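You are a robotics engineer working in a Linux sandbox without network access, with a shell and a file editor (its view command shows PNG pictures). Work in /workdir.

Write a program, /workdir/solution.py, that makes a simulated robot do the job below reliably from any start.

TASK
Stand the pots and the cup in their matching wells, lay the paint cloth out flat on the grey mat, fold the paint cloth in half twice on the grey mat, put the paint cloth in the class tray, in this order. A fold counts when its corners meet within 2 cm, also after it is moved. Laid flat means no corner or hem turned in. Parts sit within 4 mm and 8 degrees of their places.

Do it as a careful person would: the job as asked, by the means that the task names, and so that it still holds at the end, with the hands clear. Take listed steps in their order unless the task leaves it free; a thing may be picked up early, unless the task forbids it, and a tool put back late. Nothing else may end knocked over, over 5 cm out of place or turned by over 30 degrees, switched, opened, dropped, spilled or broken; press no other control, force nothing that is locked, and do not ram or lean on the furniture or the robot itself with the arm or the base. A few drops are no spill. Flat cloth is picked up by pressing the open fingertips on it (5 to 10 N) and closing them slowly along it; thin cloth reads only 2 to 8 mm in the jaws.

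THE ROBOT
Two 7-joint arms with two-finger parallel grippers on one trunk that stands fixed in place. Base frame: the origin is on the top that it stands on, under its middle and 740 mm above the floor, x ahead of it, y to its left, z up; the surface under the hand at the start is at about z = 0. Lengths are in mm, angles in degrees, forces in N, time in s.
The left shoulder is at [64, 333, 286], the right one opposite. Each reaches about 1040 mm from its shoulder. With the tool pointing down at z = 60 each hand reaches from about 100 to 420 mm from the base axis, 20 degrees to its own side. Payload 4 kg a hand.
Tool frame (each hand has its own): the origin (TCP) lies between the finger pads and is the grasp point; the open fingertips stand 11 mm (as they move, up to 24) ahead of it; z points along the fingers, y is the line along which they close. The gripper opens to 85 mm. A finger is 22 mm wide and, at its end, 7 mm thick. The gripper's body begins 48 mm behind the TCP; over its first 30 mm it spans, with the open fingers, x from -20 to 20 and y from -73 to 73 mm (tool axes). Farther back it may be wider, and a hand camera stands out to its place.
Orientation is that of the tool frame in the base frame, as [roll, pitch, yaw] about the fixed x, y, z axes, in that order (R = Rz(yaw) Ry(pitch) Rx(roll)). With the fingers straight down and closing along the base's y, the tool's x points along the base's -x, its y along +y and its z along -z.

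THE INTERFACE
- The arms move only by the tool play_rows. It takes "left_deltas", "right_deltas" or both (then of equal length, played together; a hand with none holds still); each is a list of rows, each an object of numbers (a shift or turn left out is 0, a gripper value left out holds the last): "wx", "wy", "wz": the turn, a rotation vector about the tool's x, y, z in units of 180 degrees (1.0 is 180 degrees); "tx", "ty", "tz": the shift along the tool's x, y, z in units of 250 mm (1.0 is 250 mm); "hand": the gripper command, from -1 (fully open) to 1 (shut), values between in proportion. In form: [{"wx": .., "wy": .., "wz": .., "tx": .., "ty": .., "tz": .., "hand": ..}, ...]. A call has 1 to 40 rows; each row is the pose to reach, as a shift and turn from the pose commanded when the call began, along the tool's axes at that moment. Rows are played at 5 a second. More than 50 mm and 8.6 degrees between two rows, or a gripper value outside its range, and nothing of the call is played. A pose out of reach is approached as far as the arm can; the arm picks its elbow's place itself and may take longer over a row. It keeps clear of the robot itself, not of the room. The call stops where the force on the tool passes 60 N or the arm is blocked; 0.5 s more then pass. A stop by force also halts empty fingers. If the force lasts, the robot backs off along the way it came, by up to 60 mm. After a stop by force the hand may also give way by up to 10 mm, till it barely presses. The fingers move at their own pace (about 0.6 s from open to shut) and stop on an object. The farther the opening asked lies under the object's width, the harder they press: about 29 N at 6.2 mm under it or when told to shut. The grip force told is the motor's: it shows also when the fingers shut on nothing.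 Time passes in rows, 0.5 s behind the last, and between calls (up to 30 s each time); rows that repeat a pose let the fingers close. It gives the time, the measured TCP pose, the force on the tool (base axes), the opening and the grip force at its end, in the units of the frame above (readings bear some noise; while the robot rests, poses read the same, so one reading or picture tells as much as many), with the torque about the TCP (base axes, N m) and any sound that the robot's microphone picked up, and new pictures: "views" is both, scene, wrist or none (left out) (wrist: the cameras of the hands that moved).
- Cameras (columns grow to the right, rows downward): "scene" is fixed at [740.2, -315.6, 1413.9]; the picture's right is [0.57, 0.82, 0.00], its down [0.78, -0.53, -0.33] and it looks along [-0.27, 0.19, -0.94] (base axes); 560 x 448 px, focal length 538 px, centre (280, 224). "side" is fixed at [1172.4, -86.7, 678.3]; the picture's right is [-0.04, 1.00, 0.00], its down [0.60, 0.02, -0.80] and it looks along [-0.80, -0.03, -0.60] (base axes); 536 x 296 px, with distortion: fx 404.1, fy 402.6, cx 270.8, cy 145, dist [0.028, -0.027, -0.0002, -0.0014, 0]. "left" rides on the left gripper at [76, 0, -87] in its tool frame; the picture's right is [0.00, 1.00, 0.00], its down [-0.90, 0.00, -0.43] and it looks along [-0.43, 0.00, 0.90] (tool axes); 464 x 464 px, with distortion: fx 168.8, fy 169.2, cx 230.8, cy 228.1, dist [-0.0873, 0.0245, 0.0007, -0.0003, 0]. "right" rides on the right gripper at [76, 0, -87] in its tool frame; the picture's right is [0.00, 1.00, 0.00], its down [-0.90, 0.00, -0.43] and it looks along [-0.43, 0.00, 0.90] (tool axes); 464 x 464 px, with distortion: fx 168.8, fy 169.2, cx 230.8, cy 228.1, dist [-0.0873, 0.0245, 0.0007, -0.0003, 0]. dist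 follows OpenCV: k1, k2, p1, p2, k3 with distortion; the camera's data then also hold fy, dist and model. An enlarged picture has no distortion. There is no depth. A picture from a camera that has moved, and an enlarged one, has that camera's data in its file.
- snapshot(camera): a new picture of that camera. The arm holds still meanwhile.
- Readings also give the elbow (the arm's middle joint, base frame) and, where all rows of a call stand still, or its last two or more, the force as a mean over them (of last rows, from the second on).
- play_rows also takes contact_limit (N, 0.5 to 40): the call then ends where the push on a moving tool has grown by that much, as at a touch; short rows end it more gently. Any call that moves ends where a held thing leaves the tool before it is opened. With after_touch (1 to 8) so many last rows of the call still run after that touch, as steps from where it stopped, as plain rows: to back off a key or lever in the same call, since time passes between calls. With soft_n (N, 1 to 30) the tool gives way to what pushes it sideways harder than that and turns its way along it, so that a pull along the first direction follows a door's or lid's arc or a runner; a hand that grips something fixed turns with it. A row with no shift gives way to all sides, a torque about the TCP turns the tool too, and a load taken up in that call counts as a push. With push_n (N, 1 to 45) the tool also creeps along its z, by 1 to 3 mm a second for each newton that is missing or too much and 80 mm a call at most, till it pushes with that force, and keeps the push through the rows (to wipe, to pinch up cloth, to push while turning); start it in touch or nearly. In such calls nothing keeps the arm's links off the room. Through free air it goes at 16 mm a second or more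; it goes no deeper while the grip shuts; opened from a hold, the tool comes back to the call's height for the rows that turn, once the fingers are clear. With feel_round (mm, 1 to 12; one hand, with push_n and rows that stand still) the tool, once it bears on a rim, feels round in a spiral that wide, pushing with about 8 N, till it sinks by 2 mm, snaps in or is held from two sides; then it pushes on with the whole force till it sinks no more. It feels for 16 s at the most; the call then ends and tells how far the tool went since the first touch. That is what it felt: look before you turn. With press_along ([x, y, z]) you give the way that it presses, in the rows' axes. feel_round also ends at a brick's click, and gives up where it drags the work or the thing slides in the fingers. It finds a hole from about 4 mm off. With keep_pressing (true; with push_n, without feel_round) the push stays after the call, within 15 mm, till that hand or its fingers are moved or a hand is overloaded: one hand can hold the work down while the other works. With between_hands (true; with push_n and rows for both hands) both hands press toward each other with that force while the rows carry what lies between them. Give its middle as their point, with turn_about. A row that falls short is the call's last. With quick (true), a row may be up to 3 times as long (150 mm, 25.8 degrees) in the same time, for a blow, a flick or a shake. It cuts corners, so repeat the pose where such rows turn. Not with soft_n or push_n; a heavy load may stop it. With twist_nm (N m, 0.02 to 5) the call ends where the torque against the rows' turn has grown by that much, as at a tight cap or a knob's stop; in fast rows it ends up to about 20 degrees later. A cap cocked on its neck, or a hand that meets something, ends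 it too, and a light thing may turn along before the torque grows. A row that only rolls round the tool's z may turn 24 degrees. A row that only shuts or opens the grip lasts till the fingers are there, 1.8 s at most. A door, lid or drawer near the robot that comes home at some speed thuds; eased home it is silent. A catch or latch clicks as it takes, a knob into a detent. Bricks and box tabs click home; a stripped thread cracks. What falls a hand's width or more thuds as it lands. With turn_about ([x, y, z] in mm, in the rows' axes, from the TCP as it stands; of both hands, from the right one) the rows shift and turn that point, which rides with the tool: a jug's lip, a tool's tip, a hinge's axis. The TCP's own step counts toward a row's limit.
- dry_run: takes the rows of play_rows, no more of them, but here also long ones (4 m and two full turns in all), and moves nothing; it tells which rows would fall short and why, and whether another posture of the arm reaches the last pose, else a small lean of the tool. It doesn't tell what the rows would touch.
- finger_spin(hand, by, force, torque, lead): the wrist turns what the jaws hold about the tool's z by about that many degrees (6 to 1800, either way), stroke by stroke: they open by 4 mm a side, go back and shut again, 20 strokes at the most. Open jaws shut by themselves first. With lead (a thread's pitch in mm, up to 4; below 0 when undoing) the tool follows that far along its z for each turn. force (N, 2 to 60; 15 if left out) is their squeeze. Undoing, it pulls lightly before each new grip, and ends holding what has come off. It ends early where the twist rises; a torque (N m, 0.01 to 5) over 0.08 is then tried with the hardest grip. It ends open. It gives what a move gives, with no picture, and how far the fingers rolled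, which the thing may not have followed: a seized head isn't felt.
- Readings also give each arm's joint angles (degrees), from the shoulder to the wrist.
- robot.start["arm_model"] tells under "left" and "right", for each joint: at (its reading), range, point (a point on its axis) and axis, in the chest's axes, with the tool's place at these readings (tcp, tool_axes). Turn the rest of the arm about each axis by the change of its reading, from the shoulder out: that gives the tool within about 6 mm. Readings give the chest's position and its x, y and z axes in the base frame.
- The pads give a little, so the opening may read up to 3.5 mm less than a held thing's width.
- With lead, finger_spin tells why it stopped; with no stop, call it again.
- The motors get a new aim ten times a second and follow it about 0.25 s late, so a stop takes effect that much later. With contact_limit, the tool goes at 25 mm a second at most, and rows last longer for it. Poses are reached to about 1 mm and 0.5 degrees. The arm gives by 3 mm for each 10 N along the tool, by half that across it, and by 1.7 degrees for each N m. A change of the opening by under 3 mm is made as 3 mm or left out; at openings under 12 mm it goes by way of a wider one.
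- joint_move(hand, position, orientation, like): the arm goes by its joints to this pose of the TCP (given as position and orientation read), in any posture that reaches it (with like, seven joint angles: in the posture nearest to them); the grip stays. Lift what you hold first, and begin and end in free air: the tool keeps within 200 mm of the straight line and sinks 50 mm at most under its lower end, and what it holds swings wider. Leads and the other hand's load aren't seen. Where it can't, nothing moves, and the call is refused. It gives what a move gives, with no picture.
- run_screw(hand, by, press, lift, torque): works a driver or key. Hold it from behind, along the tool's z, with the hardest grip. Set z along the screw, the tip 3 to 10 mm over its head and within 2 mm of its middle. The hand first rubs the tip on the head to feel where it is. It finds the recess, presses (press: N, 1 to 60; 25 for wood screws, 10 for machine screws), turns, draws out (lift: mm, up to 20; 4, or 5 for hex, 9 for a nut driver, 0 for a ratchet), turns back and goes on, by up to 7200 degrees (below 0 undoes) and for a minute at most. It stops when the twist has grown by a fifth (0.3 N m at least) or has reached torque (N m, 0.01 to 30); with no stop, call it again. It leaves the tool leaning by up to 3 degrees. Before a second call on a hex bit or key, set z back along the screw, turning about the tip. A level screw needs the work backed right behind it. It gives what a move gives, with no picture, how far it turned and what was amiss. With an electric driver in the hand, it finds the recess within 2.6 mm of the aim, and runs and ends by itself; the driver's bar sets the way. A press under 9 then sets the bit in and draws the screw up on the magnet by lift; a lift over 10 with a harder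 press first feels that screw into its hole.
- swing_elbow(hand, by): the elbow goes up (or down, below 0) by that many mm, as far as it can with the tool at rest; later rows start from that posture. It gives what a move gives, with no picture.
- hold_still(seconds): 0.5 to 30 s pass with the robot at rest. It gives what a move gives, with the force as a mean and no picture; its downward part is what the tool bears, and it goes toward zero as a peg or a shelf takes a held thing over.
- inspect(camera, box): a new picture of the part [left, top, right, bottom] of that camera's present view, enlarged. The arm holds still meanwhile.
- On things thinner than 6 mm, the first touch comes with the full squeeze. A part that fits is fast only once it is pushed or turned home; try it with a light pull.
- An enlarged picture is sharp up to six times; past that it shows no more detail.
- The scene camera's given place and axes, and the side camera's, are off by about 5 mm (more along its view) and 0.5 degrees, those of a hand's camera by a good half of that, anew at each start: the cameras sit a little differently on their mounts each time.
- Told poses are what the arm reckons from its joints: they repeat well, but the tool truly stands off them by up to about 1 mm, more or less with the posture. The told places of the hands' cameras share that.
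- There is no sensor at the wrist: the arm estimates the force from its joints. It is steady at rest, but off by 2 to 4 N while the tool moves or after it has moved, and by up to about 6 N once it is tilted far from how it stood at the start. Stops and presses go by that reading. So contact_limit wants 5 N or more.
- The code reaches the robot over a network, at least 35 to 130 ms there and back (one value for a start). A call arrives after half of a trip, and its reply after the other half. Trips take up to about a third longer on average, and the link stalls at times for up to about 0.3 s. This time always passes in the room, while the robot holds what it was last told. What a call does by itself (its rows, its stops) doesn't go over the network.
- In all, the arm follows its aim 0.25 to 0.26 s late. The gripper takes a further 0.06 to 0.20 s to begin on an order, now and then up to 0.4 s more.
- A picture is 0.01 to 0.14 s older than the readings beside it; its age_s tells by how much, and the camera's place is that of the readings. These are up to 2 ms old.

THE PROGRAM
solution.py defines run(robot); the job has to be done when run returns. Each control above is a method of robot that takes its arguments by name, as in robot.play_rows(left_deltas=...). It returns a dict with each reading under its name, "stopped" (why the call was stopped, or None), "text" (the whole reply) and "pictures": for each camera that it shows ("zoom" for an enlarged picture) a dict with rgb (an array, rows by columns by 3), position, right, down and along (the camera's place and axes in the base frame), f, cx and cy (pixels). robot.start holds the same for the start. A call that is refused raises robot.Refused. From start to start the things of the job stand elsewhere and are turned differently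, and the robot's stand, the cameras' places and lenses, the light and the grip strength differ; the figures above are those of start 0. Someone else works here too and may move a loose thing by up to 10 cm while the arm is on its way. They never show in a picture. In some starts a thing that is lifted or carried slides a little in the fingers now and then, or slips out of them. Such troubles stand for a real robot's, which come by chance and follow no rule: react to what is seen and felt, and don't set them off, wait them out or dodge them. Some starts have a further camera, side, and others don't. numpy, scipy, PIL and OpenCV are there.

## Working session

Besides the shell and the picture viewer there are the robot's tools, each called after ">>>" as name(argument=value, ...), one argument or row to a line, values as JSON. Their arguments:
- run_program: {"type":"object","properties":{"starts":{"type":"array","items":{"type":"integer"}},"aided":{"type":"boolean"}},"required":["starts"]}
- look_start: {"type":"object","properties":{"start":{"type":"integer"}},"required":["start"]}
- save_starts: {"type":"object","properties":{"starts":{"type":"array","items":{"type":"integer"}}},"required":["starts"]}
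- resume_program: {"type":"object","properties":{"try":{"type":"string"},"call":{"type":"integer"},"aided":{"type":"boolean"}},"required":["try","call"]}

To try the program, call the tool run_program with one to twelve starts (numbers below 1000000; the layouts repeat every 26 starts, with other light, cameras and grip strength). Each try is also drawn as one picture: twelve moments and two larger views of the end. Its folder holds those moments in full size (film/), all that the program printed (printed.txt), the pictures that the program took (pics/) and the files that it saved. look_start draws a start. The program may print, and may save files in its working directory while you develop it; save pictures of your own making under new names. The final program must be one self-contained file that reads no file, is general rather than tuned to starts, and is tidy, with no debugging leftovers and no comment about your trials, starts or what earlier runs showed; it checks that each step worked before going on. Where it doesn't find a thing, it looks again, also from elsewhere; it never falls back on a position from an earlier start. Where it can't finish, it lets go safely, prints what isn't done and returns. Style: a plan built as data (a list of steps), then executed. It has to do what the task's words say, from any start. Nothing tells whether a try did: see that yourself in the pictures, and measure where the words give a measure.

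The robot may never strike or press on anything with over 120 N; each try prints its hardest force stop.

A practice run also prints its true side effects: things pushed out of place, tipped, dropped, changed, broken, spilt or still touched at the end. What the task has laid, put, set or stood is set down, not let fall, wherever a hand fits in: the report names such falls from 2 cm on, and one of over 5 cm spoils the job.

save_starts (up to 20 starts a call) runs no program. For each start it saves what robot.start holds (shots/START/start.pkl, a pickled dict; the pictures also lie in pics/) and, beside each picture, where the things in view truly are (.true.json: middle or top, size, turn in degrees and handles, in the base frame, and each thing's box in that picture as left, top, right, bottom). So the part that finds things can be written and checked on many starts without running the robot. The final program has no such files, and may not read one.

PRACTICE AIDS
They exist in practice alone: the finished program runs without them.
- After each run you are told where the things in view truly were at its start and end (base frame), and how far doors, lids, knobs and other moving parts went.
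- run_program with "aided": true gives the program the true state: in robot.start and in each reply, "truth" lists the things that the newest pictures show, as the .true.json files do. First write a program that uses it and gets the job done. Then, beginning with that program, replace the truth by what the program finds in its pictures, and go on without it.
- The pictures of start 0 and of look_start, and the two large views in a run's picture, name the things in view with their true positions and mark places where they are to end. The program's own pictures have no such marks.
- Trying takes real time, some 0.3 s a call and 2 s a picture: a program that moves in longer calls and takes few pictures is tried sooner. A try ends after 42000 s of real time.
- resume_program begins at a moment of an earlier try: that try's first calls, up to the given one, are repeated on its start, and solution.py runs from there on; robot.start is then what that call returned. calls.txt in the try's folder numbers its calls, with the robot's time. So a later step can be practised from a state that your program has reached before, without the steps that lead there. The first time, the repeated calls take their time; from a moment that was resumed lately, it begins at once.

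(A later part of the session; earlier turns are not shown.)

```bash
cd /workdir && cat src/g_work.py
```

```text
HEM_INSET, RIDGE_INSET, TIP_INSET = 15.0, 44.0, 48.0
OVERHANG, MAT_MARGIN = 10.0, 28.0
OUTWARD = {"left": np.array([0.0, 1.0]), "right": np.array([0.0, -1.0])}
AHEAD = np.array([1.0, 0.0])
KITE_HANG, WIDEST_SPAN = 425.0, 440.0
ONE_LAYER = 3.4
CREASE_INSET, SCOOP = 14.0, 28.0
SLACK = (16.0, 14.5)

Span = collections.namedtuple("Span", "bias length limit")
SPANS = {"long": Span(0.0, LONG - 2 * HEM_INSET, LONG - 5), "short": Span(90.0, SHORT - 2 * HEM_INSET, SHORT - 5),
         "long or diagonal": Span(10.0, 360.0, WIDEST_SPAN)}
Fold = collections.namedtuple("Fold", "width length doubled reach")
FIRST_FOLD = Fold(SHORT, LONG, False, 510.0)
SECOND_FOLD = Fold(LONG, SHORT / 2, True, 640.0)


def corner_pinch(corner, span=SPANS["long"]):
    """A pinch at a corner that makes a pleat along one of its hems and keeps off its very tip."""
    if not corner.side:
        return Pinch(corner.place(TIP_INSET, 0), corner.course)
    if span.bias < 45:
        return Pinch(corner.place(HEM_INSET, RIDGE_INSET), corner.course + 90)
    return Pinch(corner.place(RIDGE_INSET, HEM_INSET), corner.course)


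def trailing(points, course, length=130.0):
    """The points, each with the turn that cloth of this course makes as it is trailed through them."""
    path, turn = [(points[0], 0.0)], 0.0
    for start, end in zip(points, points[1:]):
        askew = math.radians(wrap(heading(end - start) - course - turn))
        turn += math.degrees(askew - 2 * math.atan(math.tan(askew / 2) * math.exp(-norm((end - start)[:2]) / length)))
        path.append((end, turn))
    return path


class ClothWork:
    """Lays the cloth flat, folds it twice and puts it in the tray.

    The table's far edge serves as a smoother: a corner that hangs over it and is drawn back can't turn in."""

    def __init__(self, rig, pots):
        self.rig, self.pots, self.hands = rig, pots, ClothHands(rig)
        self.mat = None
        self.place = None
        self.laid = None
        self.depth = SHORT
        self.missed = []
        self.grips = {}
        self.repairs = 0
        self.stacked = False
        self.hangs_short = False
        self.sighted = None
        self.quad = None

    def note_tray(self):
        self.hands.tray, self.hands.posts = self.pots.tray, np.vstack([ROBOT_POSTS, self.pots.posts(None)[2:]])

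    def find_mat(self):
        self.place = self.pots.cloth[:, :2].mean(axis=0)
        self.note_tray()
        rough = find_mat(self.rig.view("scene"))
        centre = rough.centre if rough else np.array([400.0, 100.0])
        for hand, shift in (("right", (140, -40)), ("right", (200, -150)), ("left", (140, 40))):
            self.hands.hover(hand, centre + shift, 400)
            self.mat = find_mat(self.rig.view(hand))
            log("MAT", self.mat)  #D
            if self.mat and self.mat.edge:
                return
        raise Trouble("the grey mat and the table's edge weren't found")

    def lane(self, leeway):
        """The y at which both hands work best, at most this far from the mat's middle."""
        return float(np.clip(0, self.mat.centre[1] - leeway, self.mat.centre[1] + leeway))

    @property
    def middle(self):
        return self.lane(45)

    def on_mat(self, quad):
        return bool((np.abs(quad - self.mat.centre) < MAT_SIZE / 2).all())

    def on_table(self, xy):
        """Whether both fingers of a pinch at this place find the table under them."""
        return xy[0] < self.mat.edge - 35 and xy[1] > self.pots.tray.centre[1] - 90

    def sight(self, hand, place, radius, height=1.0):
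        sight = ClothSight(self.hands.look(hand, place, radius), place, radius + 40, height, self.pots.tray.holds(place))
        report(self, sight, hand)  #D
        return sight

    def find_cloth(self, radius=290.0, height=1.0):
        """A sight of the whole cloth: where it was left, or else anywhere on the table."""
        for place in np.array([self.place, self.mat.centre, (280, -330), (480, -330), (300, 330), (230, 0)], float):
            sight = self.sight("right" if place[1] < 300 else "left", place, radius, height)
            if sight.centre is not None and (sight.cut_off or norm(sight.centre - place) > 0.4 * radius):
                sight = self.sight("right" if sight.centre[1] < 300 else "left", sight.centre, radius, height)
            if sight.centre is not None:
                self.place = sight.centre
                return sight
        raise Trouble("the cloth wasn't found")

    def doubt(self, corner):
        """What speaks against pinching at a corner."""
        return 200 * (1 - corner.sure) + 70 * sum(norm(corner.xy - xy) < 30 for xy in self.missed[1:])

    def take(self, plan, corners):
        """Pinches as planned and notes how each corner sits in its hand, and how good a hold that is."""
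        for hand, corner in corners.items():
            self.grips[hand] = corner._replace(course=corner.course - plan.poses[hand].yaw)
            self.missed.append(corner.xy)
        self.hands.pinch(plan)
        self.missed, self.laid = [], None
        for hand in self.hands.held:
            flaw = 0.3 * (self.rig.gap(hand) > ONE_LAYER) if hand in corners else 0.15
            self.grips[hand] = self.grips[hand]._replace(score=self.grips[hand].score - flaw)

    def in_hand(self, hand):
        """The corner that a hand holds, as it is turned now."""
        grip = self.grips[hand]
        return grip._replace(xy=self.hands.tip(hand)[:2], course=grip.course + self.rig.pose(hand).yaw)

    @property
    def keeper(self):
        """The hand with the better hold."""
        return max(self.hands.held, key=lambda hand: self.grips[hand].score)

    def trail_moves(self, hand, corner, pinches, start, cost=0.0):
        """Moves that let the cloth hang by one corner beyond the table's edge and trail it onto the mat.

        Cloth that hangs short is trailed low, so that its far end comes to lie well away from the hand."""
        side = OUTWARD[hand][1]
        length, low = (310, 35) if self.hangs_short else (375, 150)
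        lane = self.middle + 50 if hand == "right" else max(-50, self.mat.centre[1] - 170)
        twists = (0,) if pinches else (0, 50, -50, 100, -100, 160, -160)
        for veer, pull, lap, twist in itertools.product((20, 10, 0), (0, 110, 220, 330), (-360, 0, 360), twists):
            way = along(180 - side * veer)
            brink = np.array([self.mat.edge + 80, lane])
            end = brink + way * (length + (brink[0] - self.mat.far + 10) / -way[0])
            turn = wrap(heading(-way) - corner.side * 30 - corner.course) + lap + twist
            middle = np.array([self.mat.centre[0], brink[1]])
            high = KITE_HANG + 65
            trail = [at(middle, high), at(brink, high), at(brink, low), at((brink + end) / 2, low), at(end, low)]
            over = start[:2] + pull * unit(middle - start[:2])
            path = [(at(start, start[2] + 40), 0), (at(start[:2] + (over - start[:2]) / 3, max(start[2] + 40, 220)), 0),
                    (at(over, high), turn / 3)] + [(point, turn) for point in trail]
            if abs(turn) < 270:
                effort = 0.4 * (20 - veer) + 0.03 * pull + 0.08 * abs(turn) + 0.5 * abs(twist)
                yield Move(cost + effort, pinches, {hand: path}, (corner, way))

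    def trail(self, plan):
        self.hands.carry(plan, 0, 1, speed=100)
        self.hands.carry(plan, 1, 5, rest=2)
        self.hands.carry(plan, 5, speed=160)
        (hand,) = plan.ways
        self.place = self.hands.tip(hand)[:2] - (190 if self.hangs_short else 240) * plan.move.note[1]
        self.laid = "trailed"

    def take_corner(self, sight):
        """Trails the cloth by an open corner, or else by what sticks out most, so that a far corner comes to lie open.

        A stack would stay folded if it were held by its corners: it is taken lightly by the middle of its top layer."""
        corners, moves, self.hangs_short = sight.corners[:3] + sight.tips()[:5], [], self.stacked
        if self.stacked:
            corners = [Corner(sight.middle - TIP_INSET * along(course), course, 0, 0.0, 1.0) for course in range(0, 360, 45)]
        for corner, span, hand in itertools.product(corners, ("long", "short"), HANDS):
            pinch = corner_pinch(corner, SPANS[span])._replace(force=5.0 if self.stacked else 8.0)
            if (corner.side or span == "long") and self.on_table(pinch.xy):
                cost = self.doubt(corner) + 40 * (span == "short")
                moves += self.trail_moves(hand, corner, {hand: pinch}, at(pinch.xy, 0), cost)
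        self.stacked = False
        plan = self.hands.plan(moves)
        self.take(plan, {hand: plan.move.note[0] for hand in plan.poses})
        self.stacked = self.rig.gap(self.keeper) > 2 * ONE_LAYER
        self.trail(plan)

    def trail_again(self):
        """Lets the cloth hang from the better hold alone and trails it onto the mat."""
        keeper = self.keeper
        if other(keeper) in self.hands.held:
            self.hands.release([other(keeper)])
        self.hands.go(self.hands.approach({}))
        self.trail(self.hands.plan(self.trail_moves(keeper, self.in_hand(keeper), {}, self.hands.tip(keeper))))

    def drape(self, span, end, low=12.0):
        """Each hand's points that sweep cloth, held taut over this span, over the mat as far as x = end."""
        hang = 345.0 if span < 300 else 226.0 if span < 390 else 200.0
        sweep = [(1.25 * hang + 60, hang + 22), (1.05 * hang, hang - 3), (0.7 * hang, 0.88 * hang),
                 (0.35 * hang, 0.62 * hang), (0.13 * hang, 0.3 * hang), (0, low)]
        return {hand: [at((max(end - back, 260), self.middle) + OUTWARD[hand] * span / 2, z) for back, z in sweep]
                for hand in HANDS}

    def spread_moves(self, corners, kind, cost):
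        """Moves that pinch these corners and hold the cloth up between both hands.

        One hand rises first, so that no part of the cloth stays lying across the line between them."""
        span = SPANS[kind]
        pinches = {hand: corner_pinch(corner, span) for hand, corner in corners.items()}
        if not all(self.on_table(pinch.xy) for pinch in pinches.values()):
            return
        grips = {hand: corners.get(hand) or self.in_hand(hand) for hand in HANDS}
        starts = {hand: at(pinches[hand].xy, 0) if hand in pinches else self.hands.tip(hand) for hand in HANDS}
        near = min(norm(starts["left"] - starts["right"]) - 10, span.length - 25)
        drape = self.drape(span.length, self.mat.edge + OVERHANG)
        first = max(HANDS, key=lambda hand: grips[hand].score - (hand in pinches))
        twists = [(0,) if hand in pinches and grips[hand].side else (0, 35, -35, 70, -70) for hand in HANDS]
        for laps, twist in itertools.product(itertools.product((0, -360, 360), repeat=2), itertools.product(*twists)):
            turns = {hand: wrap(heading(-OUTWARD[hand]) - grips[hand].side * span.bias - grips[hand].course) + lap + by
                     for hand, lap, by in zip(HANDS, laps, twist)}
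            if max(map(abs, turns.values())) < 200:
                paths = {}
                for hand, start in starts.items():
                    high = at((400, self.middle) + OUTWARD[hand] * near / 2, 400 if span.bias > 45 else 340)
                    steep = at((400, self.middle) + OUTWARD[hand] * 70, KITE_HANG - 0.75 * near * (hand != first))
                    lifted = at(start, max(start[2], 35))
                    paths[hand] = [(lifted, 0), ((lifted + steep) / 2, turns[hand] / 3), (steep, 2 * turns[hand] / 3)]
                    paths[hand] += [(point, turns[hand]) for point in [high] + drape[hand]]
                effort = 0.2 * sum(map(abs, turns.values())) + 1.5 * sum(map(abs, twist))
                yield Move(cost + effort, pinches, paths, (corners, kind))

    def spread(self, moves):
        """Holds the cloth taut between both hands and lays it down; the hand with the better hold keeps it.

        A hem is laid over the table's edge. Anything else would slide off there, and is laid on the mat."""
        plan = self.hands.plan(moves)
        corners, kind = plan.move.note
        self.take(plan, corners)
        self.hands.carry(plan, 0, 1, speed=100)
        self.hands.carry(plan, 1, 4, speed=170, rest=1)
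        self.stacked = self.hangs_short = False
        span = self.hands.stretch(SPANS[kind].limit) - 8
        log("SPAN", kind, round(span + 8), {h: round(self.grips[h].score, 2) for h in HANDS}); peek(self, "hang")  #D
        hem = all(self.grips[hand].side for hand in HANDS) and min(abs(span + 24 - side) for side in (LONG, SHORT)) < 13
        if not hem and span < 300:
            return self.trail_again()
        end = self.mat.edge + OVERHANG if hem else self.mat.far - 105
        paths = {hand: [(point, 0) for point in points] for hand, points in self.drape(span, end, 12 if hem else 35).items()}
        ways = follow({hand: self.rig.pose(hand) for hand in HANDS}, paths)
        if not ways:
            raise NoWay("the hands found no way to lay the cloth down")
        self.hands.go({hand: way[:1] for hand, way in ways.items()}, speed=140, rest=2)
        self.hands.go({hand: way[1:] for hand, way in ways.items()}, speed=130)
        peek(self, "edge")  #D
        self.depth = LONG if span < 300 else SHORT
        self.place = np.array([end - self.depth / 2 + 25, self.middle])
        self.hands.release([other(self.keeper)], AHEAD, OPEN_WIDE)
        self.laid = "over the edge" if hem else "on the mat"

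    def take_hem(self, sight):
        """Spreads the cloth by a hem that lies open from end to end; tells whether there was one.

        A corner that is turned in is taken along to the table's edge, with either face down in turn."""
        moves = []
        for first, second, length in sight.hems():
            for left, right in ((first, second), (second, first)):
                flips = wrap(heading(sight.centre - left.xy) - heading(right.xy - left.xy)) > 0
                cost = 200 * (2 - left.score - right.score) + 20 * (length == SHORT) + 10 * flips
                if sight.share < 0.85 and length == LONG:
                    cost += 150 + min(left.xy[0], right.xy[0]) - sight.places()[:, 0].min()
                if sight.frame:
                    cost += 300 * (min(left.tip, right.tip) > 0.85) + 150 * (flips != self.repairs % 2)
                kind = "long" if length == LONG else "short"
                moves += self.spread_moves({"left": left, "right": right}, kind, cost)
        self.repairs += bool(sight.frame)
        try:
            self.spread(moves)
        except NoWay:
            if self.hands.held:
                raise
            return False
        return True

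    def take_next(self):
        """While one hand keeps its hold, the other takes the far corner of a trail, or of doubled cloth the side
        corner that sticks out most: that one lies on top. If a short hem lies open, both hands are freed for it."""
        keeper, trailed = self.keeper, self.laid == "trailed"
        hand, held = other(keeper), self.hands.tip(keeper)[:2]
        sight = self.sight(hand, self.place, 190 if trailed else 250)
        if self.laid == "over the edge" and sight.share > 0.6:
            return self.draw_back(sight)
        if self.laid == "on the mat":
            peaks = sorted(sight.corners, key=lambda corner: corner.xy[0])[:1]
            if (sight.share > 0.78 or any(length == SHORT for _, _, length in sight.hems())
                    or any(abs(wrap(heading(held - peak.xy) - peak.course - 90 * peak.side)) < 30 for peak in peaks)):
                return self.hands.release([keeper], AHEAD, OPEN_WIDE)
        corners = [corner for corner in sight.corners + sight.tips()
                   if corner.xy[0] < self.mat.edge - 12 and norm(corner_pinch(corner).xy - held) > 150]
        self.hangs_short = trailed and not corners
        merits = [4 * norm(held - corner.xy) if trailed else -1.5 * corner.xy[0] for corner in corners]
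        moves = []
        for corner, merit in zip(corners, merits):
            cost = self.doubt(corner) + max(max(merits) - merit - 100 * trailed, 0)
            moves += self.spread_moves({hand: corner}, "long or diagonal", cost)
        return self.spread(moves)

    def draw_back(self, sight):
        """Pins the cloth's near side, lets its held side hang over the table's edge, and draws it onto the mat."""
        keeper, places, ways = self.keeper, sight.places(28), {}
        near = self.mat.far - MAT_MARGIN - self.depth
        for hand in (other(keeper), keeper):
            pin = places[np.argmax(places @ (0.6 * OUTWARD[hand] - AHEAD))] + (6, 0) - 14 * OUTWARD[hand]
            if hand == keeper:
                self.hands.release([keeper], AHEAD, OPEN_WIDE)
            ways[hand] = self.hands.pin(hand, pin, min(near + 34 - pin[0], -90) * AHEAD)
        peek(self, "over")  #D
        self.hands.draw(ways)
        self.place = np.array([near + self.depth / 2, sight.centre[1]])

    def free_idle_hands(self):
        """Lifts the hands that hold nothing off the table."""
        self.hands.held = {hand for hand in self.hands.held if self.rig.gap(hand) > 0.35}
        self.hands.pinning.clear()
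        low = [hand for hand in HANDS if hand not in self.hands.held and self.hands.tip(hand)[2] < 60]
        if low:
            self.hands.release(low)

    def let_go(self):
        """Sets down on the mat whatever the hands still hold."""
        self.free_idle_hands()
        tips = {hand: self.hands.tip(hand) for hand in self.hands.held}
        if tips:
            aside = self.hands.approach({})
            if aside:
                self.rig.move(aside)
            middle = np.mean(list(tips.values()), axis=0)
            self.place = np.array([self.mat.centre[0] + 20, self.middle])
            high = KITE_HANG if len(tips) == 1 else 260
            stages = [at(middle, max(middle[2], high)), at(self.place + (90, 0), high), at(self.place - (110, 0), 15)]
            ways = follow({hand: self.rig.pose(hand) for hand in tips},
                          {hand: [(stage + at(tip - middle, 0), 0) for stage in stages] for hand, tip in tips.items()})
            self.rig.move(ways or {hand: self.rig.pose(hand).but(z=60) for hand in tips}, speed=150)
            self.hands.release(list(tips))

    def withdraw(self):
        """Lets go of the cloth and takes both hands out of the way."""
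        self.let_go()
        aside = self.hands.approach({})
        if aside:
            self.rig.move(aside)

    def is_flat(self):
        self.sighted = self.find_cloth()
        self.quad = np.array([corner.xy for corner in self.sighted.frame])
        return self.sighted.lies_flat() and self.on_mat(self.quad)

    def lay_flat(self):
        """Works the cloth from hold to hold till it is seen to lie flat on the mat."""
        mishaps = 0
        for _ in range(V["rounds"]):
            try:
                if not self.hands.held:
                    if self.is_flat():
                        log("FLAT", self.rig.now["t"], self.rig.open)  #D
                        return
                    if self.stacked or not self.take_hem(self.sighted):
                        self.take_corner(self.sighted)
                    mishaps = 0
                elif self.laid:
                    self.take_next()
                    mishaps = 0
                else:
                    self.trail_again()
            except Mishap as mishap:
                log("MISHAP", mishap)  #D
                self.free_idle_hands()
                mishaps += 1
                if mishaps > 1 or isinstance(mishap, NoWay):
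                    self.laid = None
                if mishaps > 2 or self.stacked:
                    self.let_go()
                    mishaps = 0
        raise Trouble("the cloth wouldn't lie flat")

    def fold(self, fold):
        """Pinches the middle of the cloth's first and third side, lifts it so that it hangs doubled beyond the
        table's edge, and draws it onto the mat."""
        self.stacked = True
        ends = (self.quad[[0, 2]] + self.quad[[1, 3]]) / 2
        across = heading(self.quad[1] + self.quad[2] - self.quad[0] - self.quad[3])
        line = unit(ends[1] - ends[0])
        pinches = [Pinch(ends[0] + CREASE_INSET * line, across), Pinch(ends[1] - CREASE_INSET * line, across)]
        if fold.doubled:
            pinches = [Pinch(ends[0] + V["cin"] * line, across), Pinch(ends[1] - V["hin"] * line, across)]
            log("HEM", ends.round(1).tolist(), "true", self.rig.C.round(1).tolist())  #D
        back = -V["drag"] * line * fold.doubled
        middle, hang = ends.mean(axis=0) + back, (fold.width - PINCH_GAP) / 2 + 3
        brink, ridge = self.mat.edge + 40, min(self.mat.far - MAT_MARGIN, fold.reach) - hang
        lane = self.lane(120 if fold.doubled else 45)
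        points = [np.array([x, lane, z]) for x, z in ((middle[0], hang + 35), (brink, hang + 35), (brink, 35),
                                                      (ridge + 45, 25), (ridge, 4))]
        if fold.doubled or V["same"]:
            points[-2:] = [np.array([ridge + 45, lane, 28]), np.array([ridge, lane, V["lz"]])]
        moves = []
        for order in (HANDS, HANDS[::-1]):
            turn = wrap(heading(OUTWARD[order[1]]) - heading(line))
            paths = {}
            for hand, pinch in zip(order, pinches):
                offset = pinch.xy + back - middle
                turned = [at(norm(offset) * along(heading(offset) + share * turn), 0) for share in (0.25, 0.5, 0.75, 1)]
                paths[hand] = [(at(middle + offset, z), 0) for z in (30 + 20 * fold.doubled, hang + 35)]
                paths[hand] += [(at(middle, hang + 35) + by, turn * (k + 1) / 4) for k, by in enumerate(turned[:3])]
                paths[hand] += [(point + turned[3], turn) for point in points]
            if abs(turn) < 120 and (turn > 0 or not fold.doubled):
                moves.append(Move(0.2 * abs(turn), dict(zip(order, pinches)), paths))
        plan = self.hands.plan(moves)
        if fold.doubled:
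            self.hands.pinch_doubled(plan, next(iter(plan.poses)), back)
        else:
            self.hands.pinch(plan)
        self.hands.carry(plan, 0, 1, speed=80)
        peek(self, "foldlift", at(ends[1] + back, 35), 70)  #D
        self.hands.carry(plan, 1, 7, speed=130, rest=1)
        peek(self, "foldhang", at((brink, lane), hang / 2 + 35), 0.3 * LONG + 0.2 * fold.length)  #D
        self.hands.carry(plan, 7, speed=100)
        self.place = np.array([ridge + hang - fold.width / 4, lane])
        peek(self, "foldlaid", at(self.place, 10), 0.3 * LONG + 0.2 * fold.length)  #D

    def shows_fold(self, fold, height):
        """Looks at the folded cloth and notes its outline, beginning with the side that faces the robot.
        Tells whether that is so near to the half of what was folded that the layers' corners must meet."""
        sight = self.find_cloth(math.hypot(fold.length, fold.width / 2) / 2 + 50, height)
        quad = sight.outline()
        self.quad = min((np.roll(quad, k, axis=0) for k in range(4)), key=lambda quad: quad[:2, 0].sum())
        if self.pots.tray.holds(sight.centre):
            self.quad = np.roll(self.quad, 1, axis=0)
        excess = sides_of(self.quad) - [fold.length, fold.width / 2] * 2
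        filled = sight.share * LONG * SHORT / cv2.contourArea(self.quad.astype(np.float32))
        log("FOLDED excess", excess.round(1), round(sight.share, 3), round(filled, 3), "TRUE", mismatch(self.rig))  #D
        return bool((excess < SLACK * 2).all()) and excess.min() > -12 and abs(filled - 1) < 0.05

    def fold_once(self):
        self.quad = np.roll(self.quad, 1, axis=0)
        self.fold(FIRST_FOLD)
        self.hands.release(HANDS, -AHEAD, OPEN_AND_SMOOTH if V["same"] else OPEN)

    def is_folded_once(self):
        return self.shows_fold(FIRST_FOLD, 2) and self.on_mat(self.quad)

    def fold_twice(self):
        self.fold(SECOND_FOLD)
        self.hands.release(HANDS, -AHEAD, OPEN_AND_SMOOTH)

    def is_folded_twice(self):
        return self.shows_fold(SECOND_FOLD, 4) and self.on_mat(self.quad)

    def put_in_tray(self):
        """Takes the middle of the last crease and trails the cloth over the tray's wall into the tray."""
        self.pots.check_tray()
        self.note_tray()
        tray, crease = self.pots.tray, self.quad[:2].mean(axis=0)
        inward = unit(self.quad.mean(axis=0) - crease)
        start, (u, _) = crease + SCOOP * inward, Tray.BAY
        end = SCOOP - norm(self.quad.mean(axis=0) - crease) + V["vend"]

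        def path(swerve):
            points = [at(start - 8 * inward, 25), at(start + (swerve - 25, -50), 42), at(start + (swerve - 15, -115), 55)]
            points += [at(tray.place((u, v)), z) for v, z in ((160, 75), (90, 75), (0, 45), (end + 25, 30), (end, 24))]
            return trailing(points, heading(-inward))

        paths = [path(swerve) for swerve in range(-40, 81, 10)]
        pinch = Pinch(crease + (SCOOP + 4 - PINCH_GAP / 2) * inward, heading(inward), 6.0)
        plan = self.hands.plan([Move(10 * abs(wrap(heading(-inward) + path[-1][1] + 90 - tray.yaw)), {"right": pinch}, {"right": path})
                                for path in paths])
        log("TRAYPATH", [(p.round().tolist(), round(t)) for p, t in plan.move.paths["right"]])  #D
        self.hands.scoop(plan, inward)
        self.hands.carry(plan, 0, 1, speed=80)
        peek(self, "traylift", at(start, 10), 90)  #D
        self.hands.carry(plan, 1, 3, speed=90)
        peek(self, "trayturn", at(start + (30, -50), 20), 130)  #D
        self.hands.carry(plan, 3, 5, speed=90)
        peek(self, "traywall", at(tray.place((u, 160)), 20), 130)  #D
        self.hands.carry(plan, 5, speed=90)
        peek(self, "trayin", at(tray.place((u, 0)), 20), 130)  #D
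        self.hands.release(["right"], along(tray.yaw - 90), OPEN_OVER_WALL)
        self.place = tray.place(Tray.BAY)

    def is_in_tray(self):
        return self.shows_fold(SECOND_FOLD, Tray.FLOOR + 4) and self.pots.tray.holds(self.quad, 6)
```

```bash
cd /workdir && cat src/g_hands.py; cat src/x_dev.py
```

```text
TIP = tip_ahead(0)
PINCH_GAP = 50.0
OPEN = ((0, 0, 20), (0, 1, 45), (0, 2, 45), (8, 8, 45), (14, 25, 45), (14, 60, 45))
OPEN_WIDE = ((0, 0, 20), (0, 1, 60), (0, 2, 60), (8, 8, 60), (14, 25, 60), (14, 60, 60))
OPEN_AND_SMOOTH = ((0, 0, 20), (0, 0, 40), (12, -3, 40), (26, -3, 40), (34, 4, 40), (36, 25, 40), (36, 60, 40))
OPEN_OVER_WALL = ((4, 0, 18), (12, 0, 30), (22, 1, 30), (30, 8, 30), (32, 50, 30))
Pinch = collections.namedtuple("Pinch", "xy across force", defaults=(8.0,))
Move = collections.namedtuple("Move", "cost pinches paths note", defaults=(None,))
Plan = collections.namedtuple("Plan", "cost poses ways move")


class Mishap(Exception):
    """Something that went wrong with the cloth and is put right by starting afresh."""


class NoWay(Mishap):
    """A move that the arms can't make."""


def tip_pose(point, yaw, lean):
    pose = Pose((0, 0, 0), yaw, lean)
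    return pose.but(p=point - TIP * pose.axes[:, 2])


def tip_of(pose):
    return pose.p + TIP * pose.axes[:, 2]


def pressed(pose, gap, depth):
    """The pose with the fingertips, at this opening, that much lower than the shut ones were."""
    return pose.shifted((TIP - tip_ahead(gap)) * pose.axes[:, 2] - depth * UP)


def easy(hand, pose):
    """Whether the arm reaches the pose with room to move on in any direction."""
    joints, spare = posture(hand, pose)
    return spare > 9 and joints[3] > 34


def eased(hand, point, yaw, apart=(0.0, 0.0)):
    """The pose with the fingertips at a point that leans as little as the arm's joints allow, or None.

    An upright upper arm lets the elbow wander, so that is worth some more lean."""
    outward, found = unit(point[:2] - SHOULDER[hand][:2]), None
    for lean in sorted(range(-72, 49, 6), key=abs):
        pose = tip_pose(point, yaw, apart + lean * outward)
        if found and abs(lean) > norm(found.lean - apart) + 20:
            break
        if easy(hand, pose):
            if posture(hand, pose)[0][1] > 5:
                return pose
            found = found or pose
    return found


def raised(hand, pose, height=110.0):
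    """The pose with the fingertips lifted to at least this height."""
    tip = tip_of(pose)
    return pose if tip[2] > height else eased(hand, at(tip, height), pose.yaw, pose.lean) or pose.but(z=height + TIP)


def leans_apart(points):
    """How each of two hands that work close together leans away from the other."""
    if len(points) < 2:
        return {hand: np.zeros(2) for hand in points}
    between = (points["left"][:2] - points["right"][:2])
    lean = unit(between) * np.clip((230 - norm(between)) / 6, 0, 20)
    return {"left": lean, "right": -lean}


def follow(starts, paths):
    """Each hand's poses along its path of (fingertip point, turn since the start), or None."""
    ways = {hand: [] for hand in paths}
    for stage in zip(*paths.values()):
        aparts = leans_apart({hand: point for hand, (point, _) in zip(paths, stage)})
        for hand, (point, turn) in zip(paths, stage):
            ways[hand].append(eased(hand, point, starts[hand].yaw + turn, aparts[hand]))
            if ways[hand][-1] is None:
                return None
    return ways


def camera_over(hand, place, height, aside=(0.0, 0.0)):
    """Poses in which the hand's camera looks down on a place, from that far to the side of it."""
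    outward = unit(place - SHOULDER[hand][:2])
    slant = unit(aside) * math.degrees(math.atan2(norm(aside), height))
    options = []
    for lean, turn, beyond in itertools.product(range(-40, 31, 10), (180, 130, 230, 90, 270), range(-210, 141, 70)):
        pose = Pose((0, 0, 0), heading(outward) + turn, slant + lean * outward)
        pose = pose.but(p=at(place + aside + beyond * outward, height) - pose.axes @ CAMERA_ON_TOOL)
        if easy(hand, pose):
            upright = max(10 - posture(hand, pose)[0][1], 0)
            options.append((3 * abs(lean) + 0.2 * abs(turn - 180) + abs(beyond) + 20 * upright, pose))
    return [pose for _, pose in sorted(options, key=lambda option: option[0])]


class ClothHands:
    """Pinches cloth with one hand or both, carries it and lets it go."""

    def __init__(self, rig):
        self.rig = rig
        self.held = set()
        self.pinning = set()
        self.posts = ROBOT_POSTS
        self.tray = None

    def tip(self, hand):
        return tip_of(self.rig.pose(hand))

    def approach(self, goals):
        """Ways through the air to these poses; a hand that is neither sent nor busy goes out of the way."""
        ways = {}
        for hand in set(HANDS) - self.held - self.pinning:
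            here, goal = self.rig.pose(hand), goals.get(hand, PARK[hand])
            if hand in goals or norm(here.p - goal.p) > 30:
                lifted = raised(hand, here)
                ways[hand] = [lifted] + swing(hand, lifted, raised(hand, goal)) + [goal]
        count = max(map(len, ways.values()), default=0)
        return {hand: way[:-1] + way[-1:] * (count + 1 - len(way)) for hand, way in ways.items()}

    def go(self, ways, **options):
        """Moves along the ways; a stop, or cloth that has left the fingers, is a mishap."""
        stopped = ways and self.rig.move(ways, **options)
        lost = {hand for hand in self.held if self.rig.gap(hand) < 0.35}
        self.held -= lost
        if lost or stopped:
            raise Mishap(f"the cloth left the {lost.pop()} hand" if lost else stopped)

    def hover(self, hand, place, height):
        """Brings the hand's camera over a place, clear of the other hand."""
        self.reset_elbows()
        keeper, aside = self.rig.pose(other(hand)), np.zeros(2)
        if other(hand) in self.held:
            aside = unit(place - keeper.p[:2]) * max(230 - norm(place - keeper.p[:2]), 0)
        for pose in camera_over(hand, place, height, aside):
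            if other(hand) not in self.held or room_between(pose, keeper) > 50:
                return self.go(self.approach({hand: pose}), gap=FULL_GAP, rest=1, views="wrist")
        raise NoWay("no hand can look at the cloth")

    def look(self, hand, place, radius):
        self.hover(hand, place, 60 + 1.55 * radius)
        view = self.rig.zoom(hand, place, radius)
        self.reset_elbows()
        return view

    def reset_elbows(self, limit=50):
        """A free arm whose elbow has wandered far to the side goes out of the way and takes it up again."""
        for hand in set(HANDS) - self.held:
            if abs(self.rig.now[hand + "_joint angles"][2]) > limit:
                self.go(self.approach({hand: PARK[hand]}))
                self.rig.reset_elbow(hand, PARK[hand], limit)

    def pinch_pose(self, hand, pinch, yaw, apart):
        """The pose in which both fingertips bear alike, or None."""
        least, ground = apart @ along(yaw), Tray.FLOOR * self.tray.holds(pinch.xy)
        for tilt in sorted(range(-48, 49, 6), key=lambda tilt: abs(tilt - least)):
            point = at(pinch.xy, ground + 11 * abs(math.sin(math.radians(tilt))))
            pose = wound(hand, tip_pose(point, yaw, tilt * along(yaw)))
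            if easy(hand, pose) and clearance(pose, PINCH_GAP, self.posts) > 8:
                return pose
        return None

    def plan(self, moves):
        """The easiest of these moves that the robot can play, if need be with its elbows set right."""
        moves = sorted(moves, key=lambda move: move.cost)
        plan = self.easiest(moves, 0)
        if moves and not plan:
            self.reset_elbows(12)
            plan = self.easiest(moves, 150)
        if not plan:
            raise NoWay("the hands found no way to take the cloth")
        return plan

    def easiest(self, moves, leeway):
        plans = []
        for move in moves:
            if len(plans) >= 6 and move.cost > sorted(plan.cost for plan in plans)[2] + leeway:
                break
            places = {hand: move.pinches[hand].xy if hand in move.pinches else self.tip(hand) for hand in move.paths}
            for sides in itertools.product((-90, 90), repeat=len(move.pinches)):
                poses = {hand: self.pinch_pose(hand, pinch, pinch.across + side, leans_apart(places)[hand])
                         for (hand, pinch), side in zip(move.pinches.items(), sides)}
                starts = {hand: poses.get(hand, self.rig.pose(hand)) for hand in move.paths}
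                ways = None if None in poses.values() else follow(starts, move.paths)
                if ways:
                    strain = self.strain({hand: [starts[hand]] + ways[hand] for hand in ways})
                    plans.append(Plan(move.cost + strain, poses, ways, move))
        failed = collections.Counter()
        for plan in sorted(plans, key=lambda plan: plan.cost):
            start = tuple((hand, *pose.p.round(), round(pose.yaw)) for hand, pose in plan.poses.items())
            if plan.cost < 1000 and failed[start] < (3 if start else 12) and failed.total() < 12:
                log("  plan", len(plans), round(plan.cost), round(plan.move.cost), plan.move.note, {h: (round(p.yaw), p.lean.round().tolist()) for h, p in plan.poses.items()})  #D
                if self.playable(plan):
                    return plan
                failed[start] += 1
        return None

    def playable(self, plan):
        before = self.approach({hand: pose.shifted(45 * UP) for hand, pose in plan.poses.items()})
        counts = [max(map(len, part.values()), default=0) for part in (before, plan.ways)]
        whole = {}
        for hand in {*before, *plan.ways}:
            way = before.get(hand, [self.rig.pose(hand)] * counts[0]) or [self.rig.pose(hand)]
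            way = way + [plan.poses.get(hand, way[-1])]
            whole[hand] = way + plan.ways.get(hand, way[-1:] * counts[1])
        count = min(map(len, whole.values()))
        return self.rig.reachable({hand: way[-count:] for hand, way in whole.items()})

    def strain(self, ways):
        """What speaks against these ways: leans, far turns of the wrists, and hands or arms in each other's way."""
        cost = 0.0
        for hand, way in ways.items():
            cost += norm(way[0].lean) + np.mean([norm(pose.lean) for pose in way]) + norm(way[-1].lean)
            cost += 0.05 * abs(way[0].yaw - self.rig.pose(hand).yaw)
            cost += 0.3 * max(max(-pose.p[1] * np.sign(SHOULDER[hand][1]) + 0.3 * pose.p[2] for pose in way) - 300, 0)
            cost += 0.3 * max(max(abs(pose.yaw - azimuth(hand, pose) - 180) for pose in way) - 120, 0)
        if len(ways) == 2:
            pairs = list(zip(ways["left"], ways["right"]))
            cost += 0.5 * max(max(right.p[1] - left.p[1] + 40 for left, right in pairs), 0)
            room = min(room_between(*pair) for pair in pairs)
            cost += max(50 - room, 0) + 1000 * (room < 8)
        return cost

    def press(self, tracks):
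        """Plays rows of (pose, gap) that keep the fingertips on the table."""
        stopped = self.rig.play(tracks, pressing=True)
        if stopped:
            raise Mishap(stopped)

    def touch_down(self, plan, hovering=None):
        """Sets the open fingertips on the cloth; returns how deep each hand must go to press with its pinch's force."""
        self.go(self.approach({hand: pose.shifted(45 * UP) for hand, pose in plan.poses.items()}), gap=PINCH_GAP)
        self.press({hand: [(pressed(pose, PINCH_GAP, min(depth, -V["hover"] if hand == hovering else 2)), PINCH_GAP)
                           for depth in (-25, -12, -6, -2, 1, 2, 2, 2)] for hand, pose in plan.poses.items()})
        return {hand: 2 + np.clip(0.6 * (pinch.force - self.rig.now[hand + "_ft_force"][2]), -1, 8)
                for hand, pinch in plan.move.pinches.items()}

    def close(self, poses, depths, toward=np.zeros(2)):
        """Closes the fingers slowly, with their tips kept at these depths. The one on the side "toward" stands still."""
        gaps = (PINCH_GAP, PINCH_GAP, *np.linspace(PINCH_GAP, 13, 7)[1:], 0)
        self.held |= set(poses)
        self.press({hand: [(pressed(pose, gap, depths[hand]).shifted(at(toward * (PINCH_GAP - max(gap, 8)) / 2, 0)), gap)
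                           for gap in gaps] for hand, pose in poses.items()})
        log("PINCH", {h: (self.rig.gap(h), round(self.rig.now[h + "_ft_force"][2]), round(depths[h], 1)) for h in poses})  #D
        self.go({})

    def pinch(self, plan):
        """Presses the open fingertips on the cloth and closes them along it."""
        self.close(plan.poses, self.touch_down(plan))

    def pinch_doubled(self, plan, at_crease, back):
        """Pinches doubled cloth at its crease and at its open side.

        There a pinch may leave the lower layer behind. So the crease is pinched first and drawn back, which raises
        both layers between the other hand's fingers."""
        at_hem = other(at_crease)
        crease, hem = plan.poses[at_crease], plan.poses[at_hem]
        self.close({at_crease: crease}, self.touch_down(plan, at_hem))
        shares = (0, 0.25, 0.5, 0.75, 1, 1)
        self.press({at_crease: [(crease.shifted(at(share * back, V["up"] * min(0.5 + 2 * share, 1))), None) for share in shares],
                    at_hem: [(pressed(hem, PINCH_GAP, -V["hover"]).shifted(at(share * back, 0)), PINCH_GAP) for share in shares]})
        peek(self, "tent", at(tip_of(hem)[:2] + back, 12), 45)  #D
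        self.close({at_hem: hem.shifted(at(back, 0))}, {at_hem: -V["hover2"]})
        peek(self, "shut", at(tip_of(hem)[:2] + back, 12), 45)  #D

    def scoop(self, plan, inward):
        """Takes all layers of a stack at its crease: one finger holds it down, the other scrapes in under it."""
        poses = {hand: tip_pose(tip_of(pose) + 4.5 * UP, pose.yaw, pose.lean - 6 * inward) for hand, pose in plan.poses.items()}
        self.close(poses, self.touch_down(plan._replace(poses=poses)), inward)

    def carry(self, plan, first, last=None, **options):
        self.go({hand: way[first:last] for hand, way in plan.ways.items()}, **options)

    def stretch(self, limit):
        """Moves the hands apart till the cloth between them is taut; returns their distance."""
        between = self.tip("left") - self.tip("right")
        step = unit(between) * max(limit - norm(between), 2) / 2
        self.rig.move({hand: self.rig.pose(hand).shifted(sign * step) for hand, sign in zip(HANDS, (1, -1))},
                      speed=25, contact_limit=6)
        self.go({})
        return norm(self.tip("left") - self.tip("right"))

    def release(self, hands, forward=(0.0, 0.0), steps=OPEN):
        """Opens the fingers and tips what they held over to the front, by steps of (forward, up, gap)."""
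        self.held -= set(hands)
        self.rig.play({hand: [(self.rig.pose(hand).shifted(at(np.multiply(forward, away), up)), gap)
                              for away, up, gap in steps] for hand in hands})

    def pin(self, hand, place, shift):
        """Presses the shut fingertips on the cloth; returns the way along which they can draw it by this shift."""
        path = [(at(place + share * shift, 0), 0) for share in (0, 0.5, 1)]
        starts = [wound(hand, Pose(at(place, TIP), self.rig.pose(hand).yaw + turn)) for turn in (0, 40, -40, 90, -90)]
        for ways in filter(None, (follow({hand: start}, {hand: path}) for start in starts)):
            way = [pose.shifted((np.abs(pose.axes[2, :2]) @ (11, 7) - 1.8) * UP) for pose in ways[hand]]
            self.go(self.approach({hand: way[0].shifted(12 * UP)}), gap=0)
            self.go({hand: way[0]}, speed=25, pressing=True)
            self.pinning.add(hand)
            return way[1:]
        raise NoWay("the hands found no way to draw the cloth")

    def draw(self, ways):
        """Draws the pinned cloth along the table and lifts the fingertips off it."""
        self.go(ways, speed=70, rest=1, pressing=True)
        self.pinning.clear()
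        self.go({hand: [way[-1].shifted(up * UP) for up in (10, 50)] for hand, way in ways.items()})


def room_between(left, right):
    """The least room between the two hands."""
    balls = hand_balls(50)
    centres = [pose.p + balls[:, :3] @ pose.axes.T for pose in (left, right)]
    return float((np.linalg.norm(centres[0][:, None] - centres[1], axis=2) - balls[:, 3:] - balls[:, 3]).min())
import time
T0 = time.time()
def log(*a):
    with open('log.txt', 'a') as f: print(*a, file=f)
def thing(r, name):
    return [t for t in (r.get('truth') or []) if t['name'].startswith(name)]
def true_xy(g, v):
    t = thing(g.now, v.paint + ' ')
    return t[0]['centre'] if t else ''
def trace(g, hands, tag=''):
    L = g.now; g.n = getattr(g, 'n', 0) + 1
    log(f"     .{tag} t={L['t']} R{time.time()-T0:.0f}", *[f"{h[0]}:{L[h+'_position']} F{[round(v) for v in L[h+'_ft_force']]} g{L[h+'_finger_gap']} q{[round(v) for v in L[h+'_joint angles']]}".replace(', ',',') for h in hands], ' '.join(L.get('pictures') or {}))
    for l in L['text'].split('\n'):
        if not l.startswith(('t:', 'left_', 'right_', 'chest', 'left joints', 'right joints')): log('       !', l[:220])
def truth(g, r=None, quiet=False):
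    t = thing(r or g.now, 'paint cloth')
    if not t:
        t = thing(g.call('snapshot', camera='scene'), 'paint cloth')
    if t:
        t = t[0]; g.open = t.get('lies_open')
        if not quiet: log('  TRUE cloth', {k: v for k, v in t.items() if k not in ('name', 'box', 'corners')})
        return np.array(t['own_corners']), np.array(t['centre'])
V = dict(rounds=30, cap=6000, hin=20, cin=17, drag=38, up=20, hover=5.5, hover2=7, lz=18, vend=0, same=False)
def short_truth(g, r=None):
    t = thing(r or g.now, 'paint cloth')
    if t: g.C = np.array(t[0]['own_corners']); g.open = t[0].get('lies_open')
    return (str(np.array(t[0]['own_corners']).round().astype(int).tolist()).replace(' ', ''), t[0].get('lies_open')) if t else None
def overtime():
    if time.time() - T0 > V.get('cap', 3000): raise Trouble('time')
def peek(W, tag, target=None, r=110):
    if target is not None and V.get('cams') and tag not in V.get('skip', ()):
        pics(W.rig, tag, target, r, V['cams'].get(tag, V['cams'][None]))
    elif V.get('peek', True):
        r = W.rig.call('snapshot', camera='scene'); log('PEEK', tag, r.get('t'), short_truth(W.rig, r))
    overtime()
def report(W, sight, hand):
    g = W.rig; g.k = getattr(g, 'k', 0) + 1; T = short_truth(g); C = g.C[:, :2] if T else np.zeros((4, 2))
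    log('SIGHT', g.k, hand, g.now['t'], T, [(int(np.argmin(np.linalg.norm(C - k.xy, axis=1))), round(float(np.min(np.linalg.norm(C - k.xy, axis=1)))), k.side, round(k.score, 2), round(k.tip, 1)) for k in sight.corners])
    G = sight.grid; im = np.ascontiguousarray(sight.picture.astype(np.uint8)); px = lambda p: tuple(int(round(x)) for x in G.cell(p)[::-1])
    for k in sight.corners:
        cv2.line(im, px(k.place(-5, -5)), px(k.place(55, -5)), (0, 255, 0), 1); cv2.line(im, px(k.place(-5, -5)), px(k.place(-5, 80)), (0, 255, 0), 1)
    for k, p in enumerate(C): cv2.circle(im, px(p), 4, [(0, 255, 0), (0, 255, 255), (0, 0, 255), (255, 0, 255)][k], 1)
    cv2.imwrite('sight%02d.png' % g.k, im[::-1, ::-1, ::-1])
    overtime()
def mismatch(g):
    if not hasattr(g, 'C'): return None
    C = g.C[:, :2]
    return round(norm(C[0] - C[1])), round(norm(C[2] - C[3])), round(max(norm(p - q) for p in C for q in C))
```

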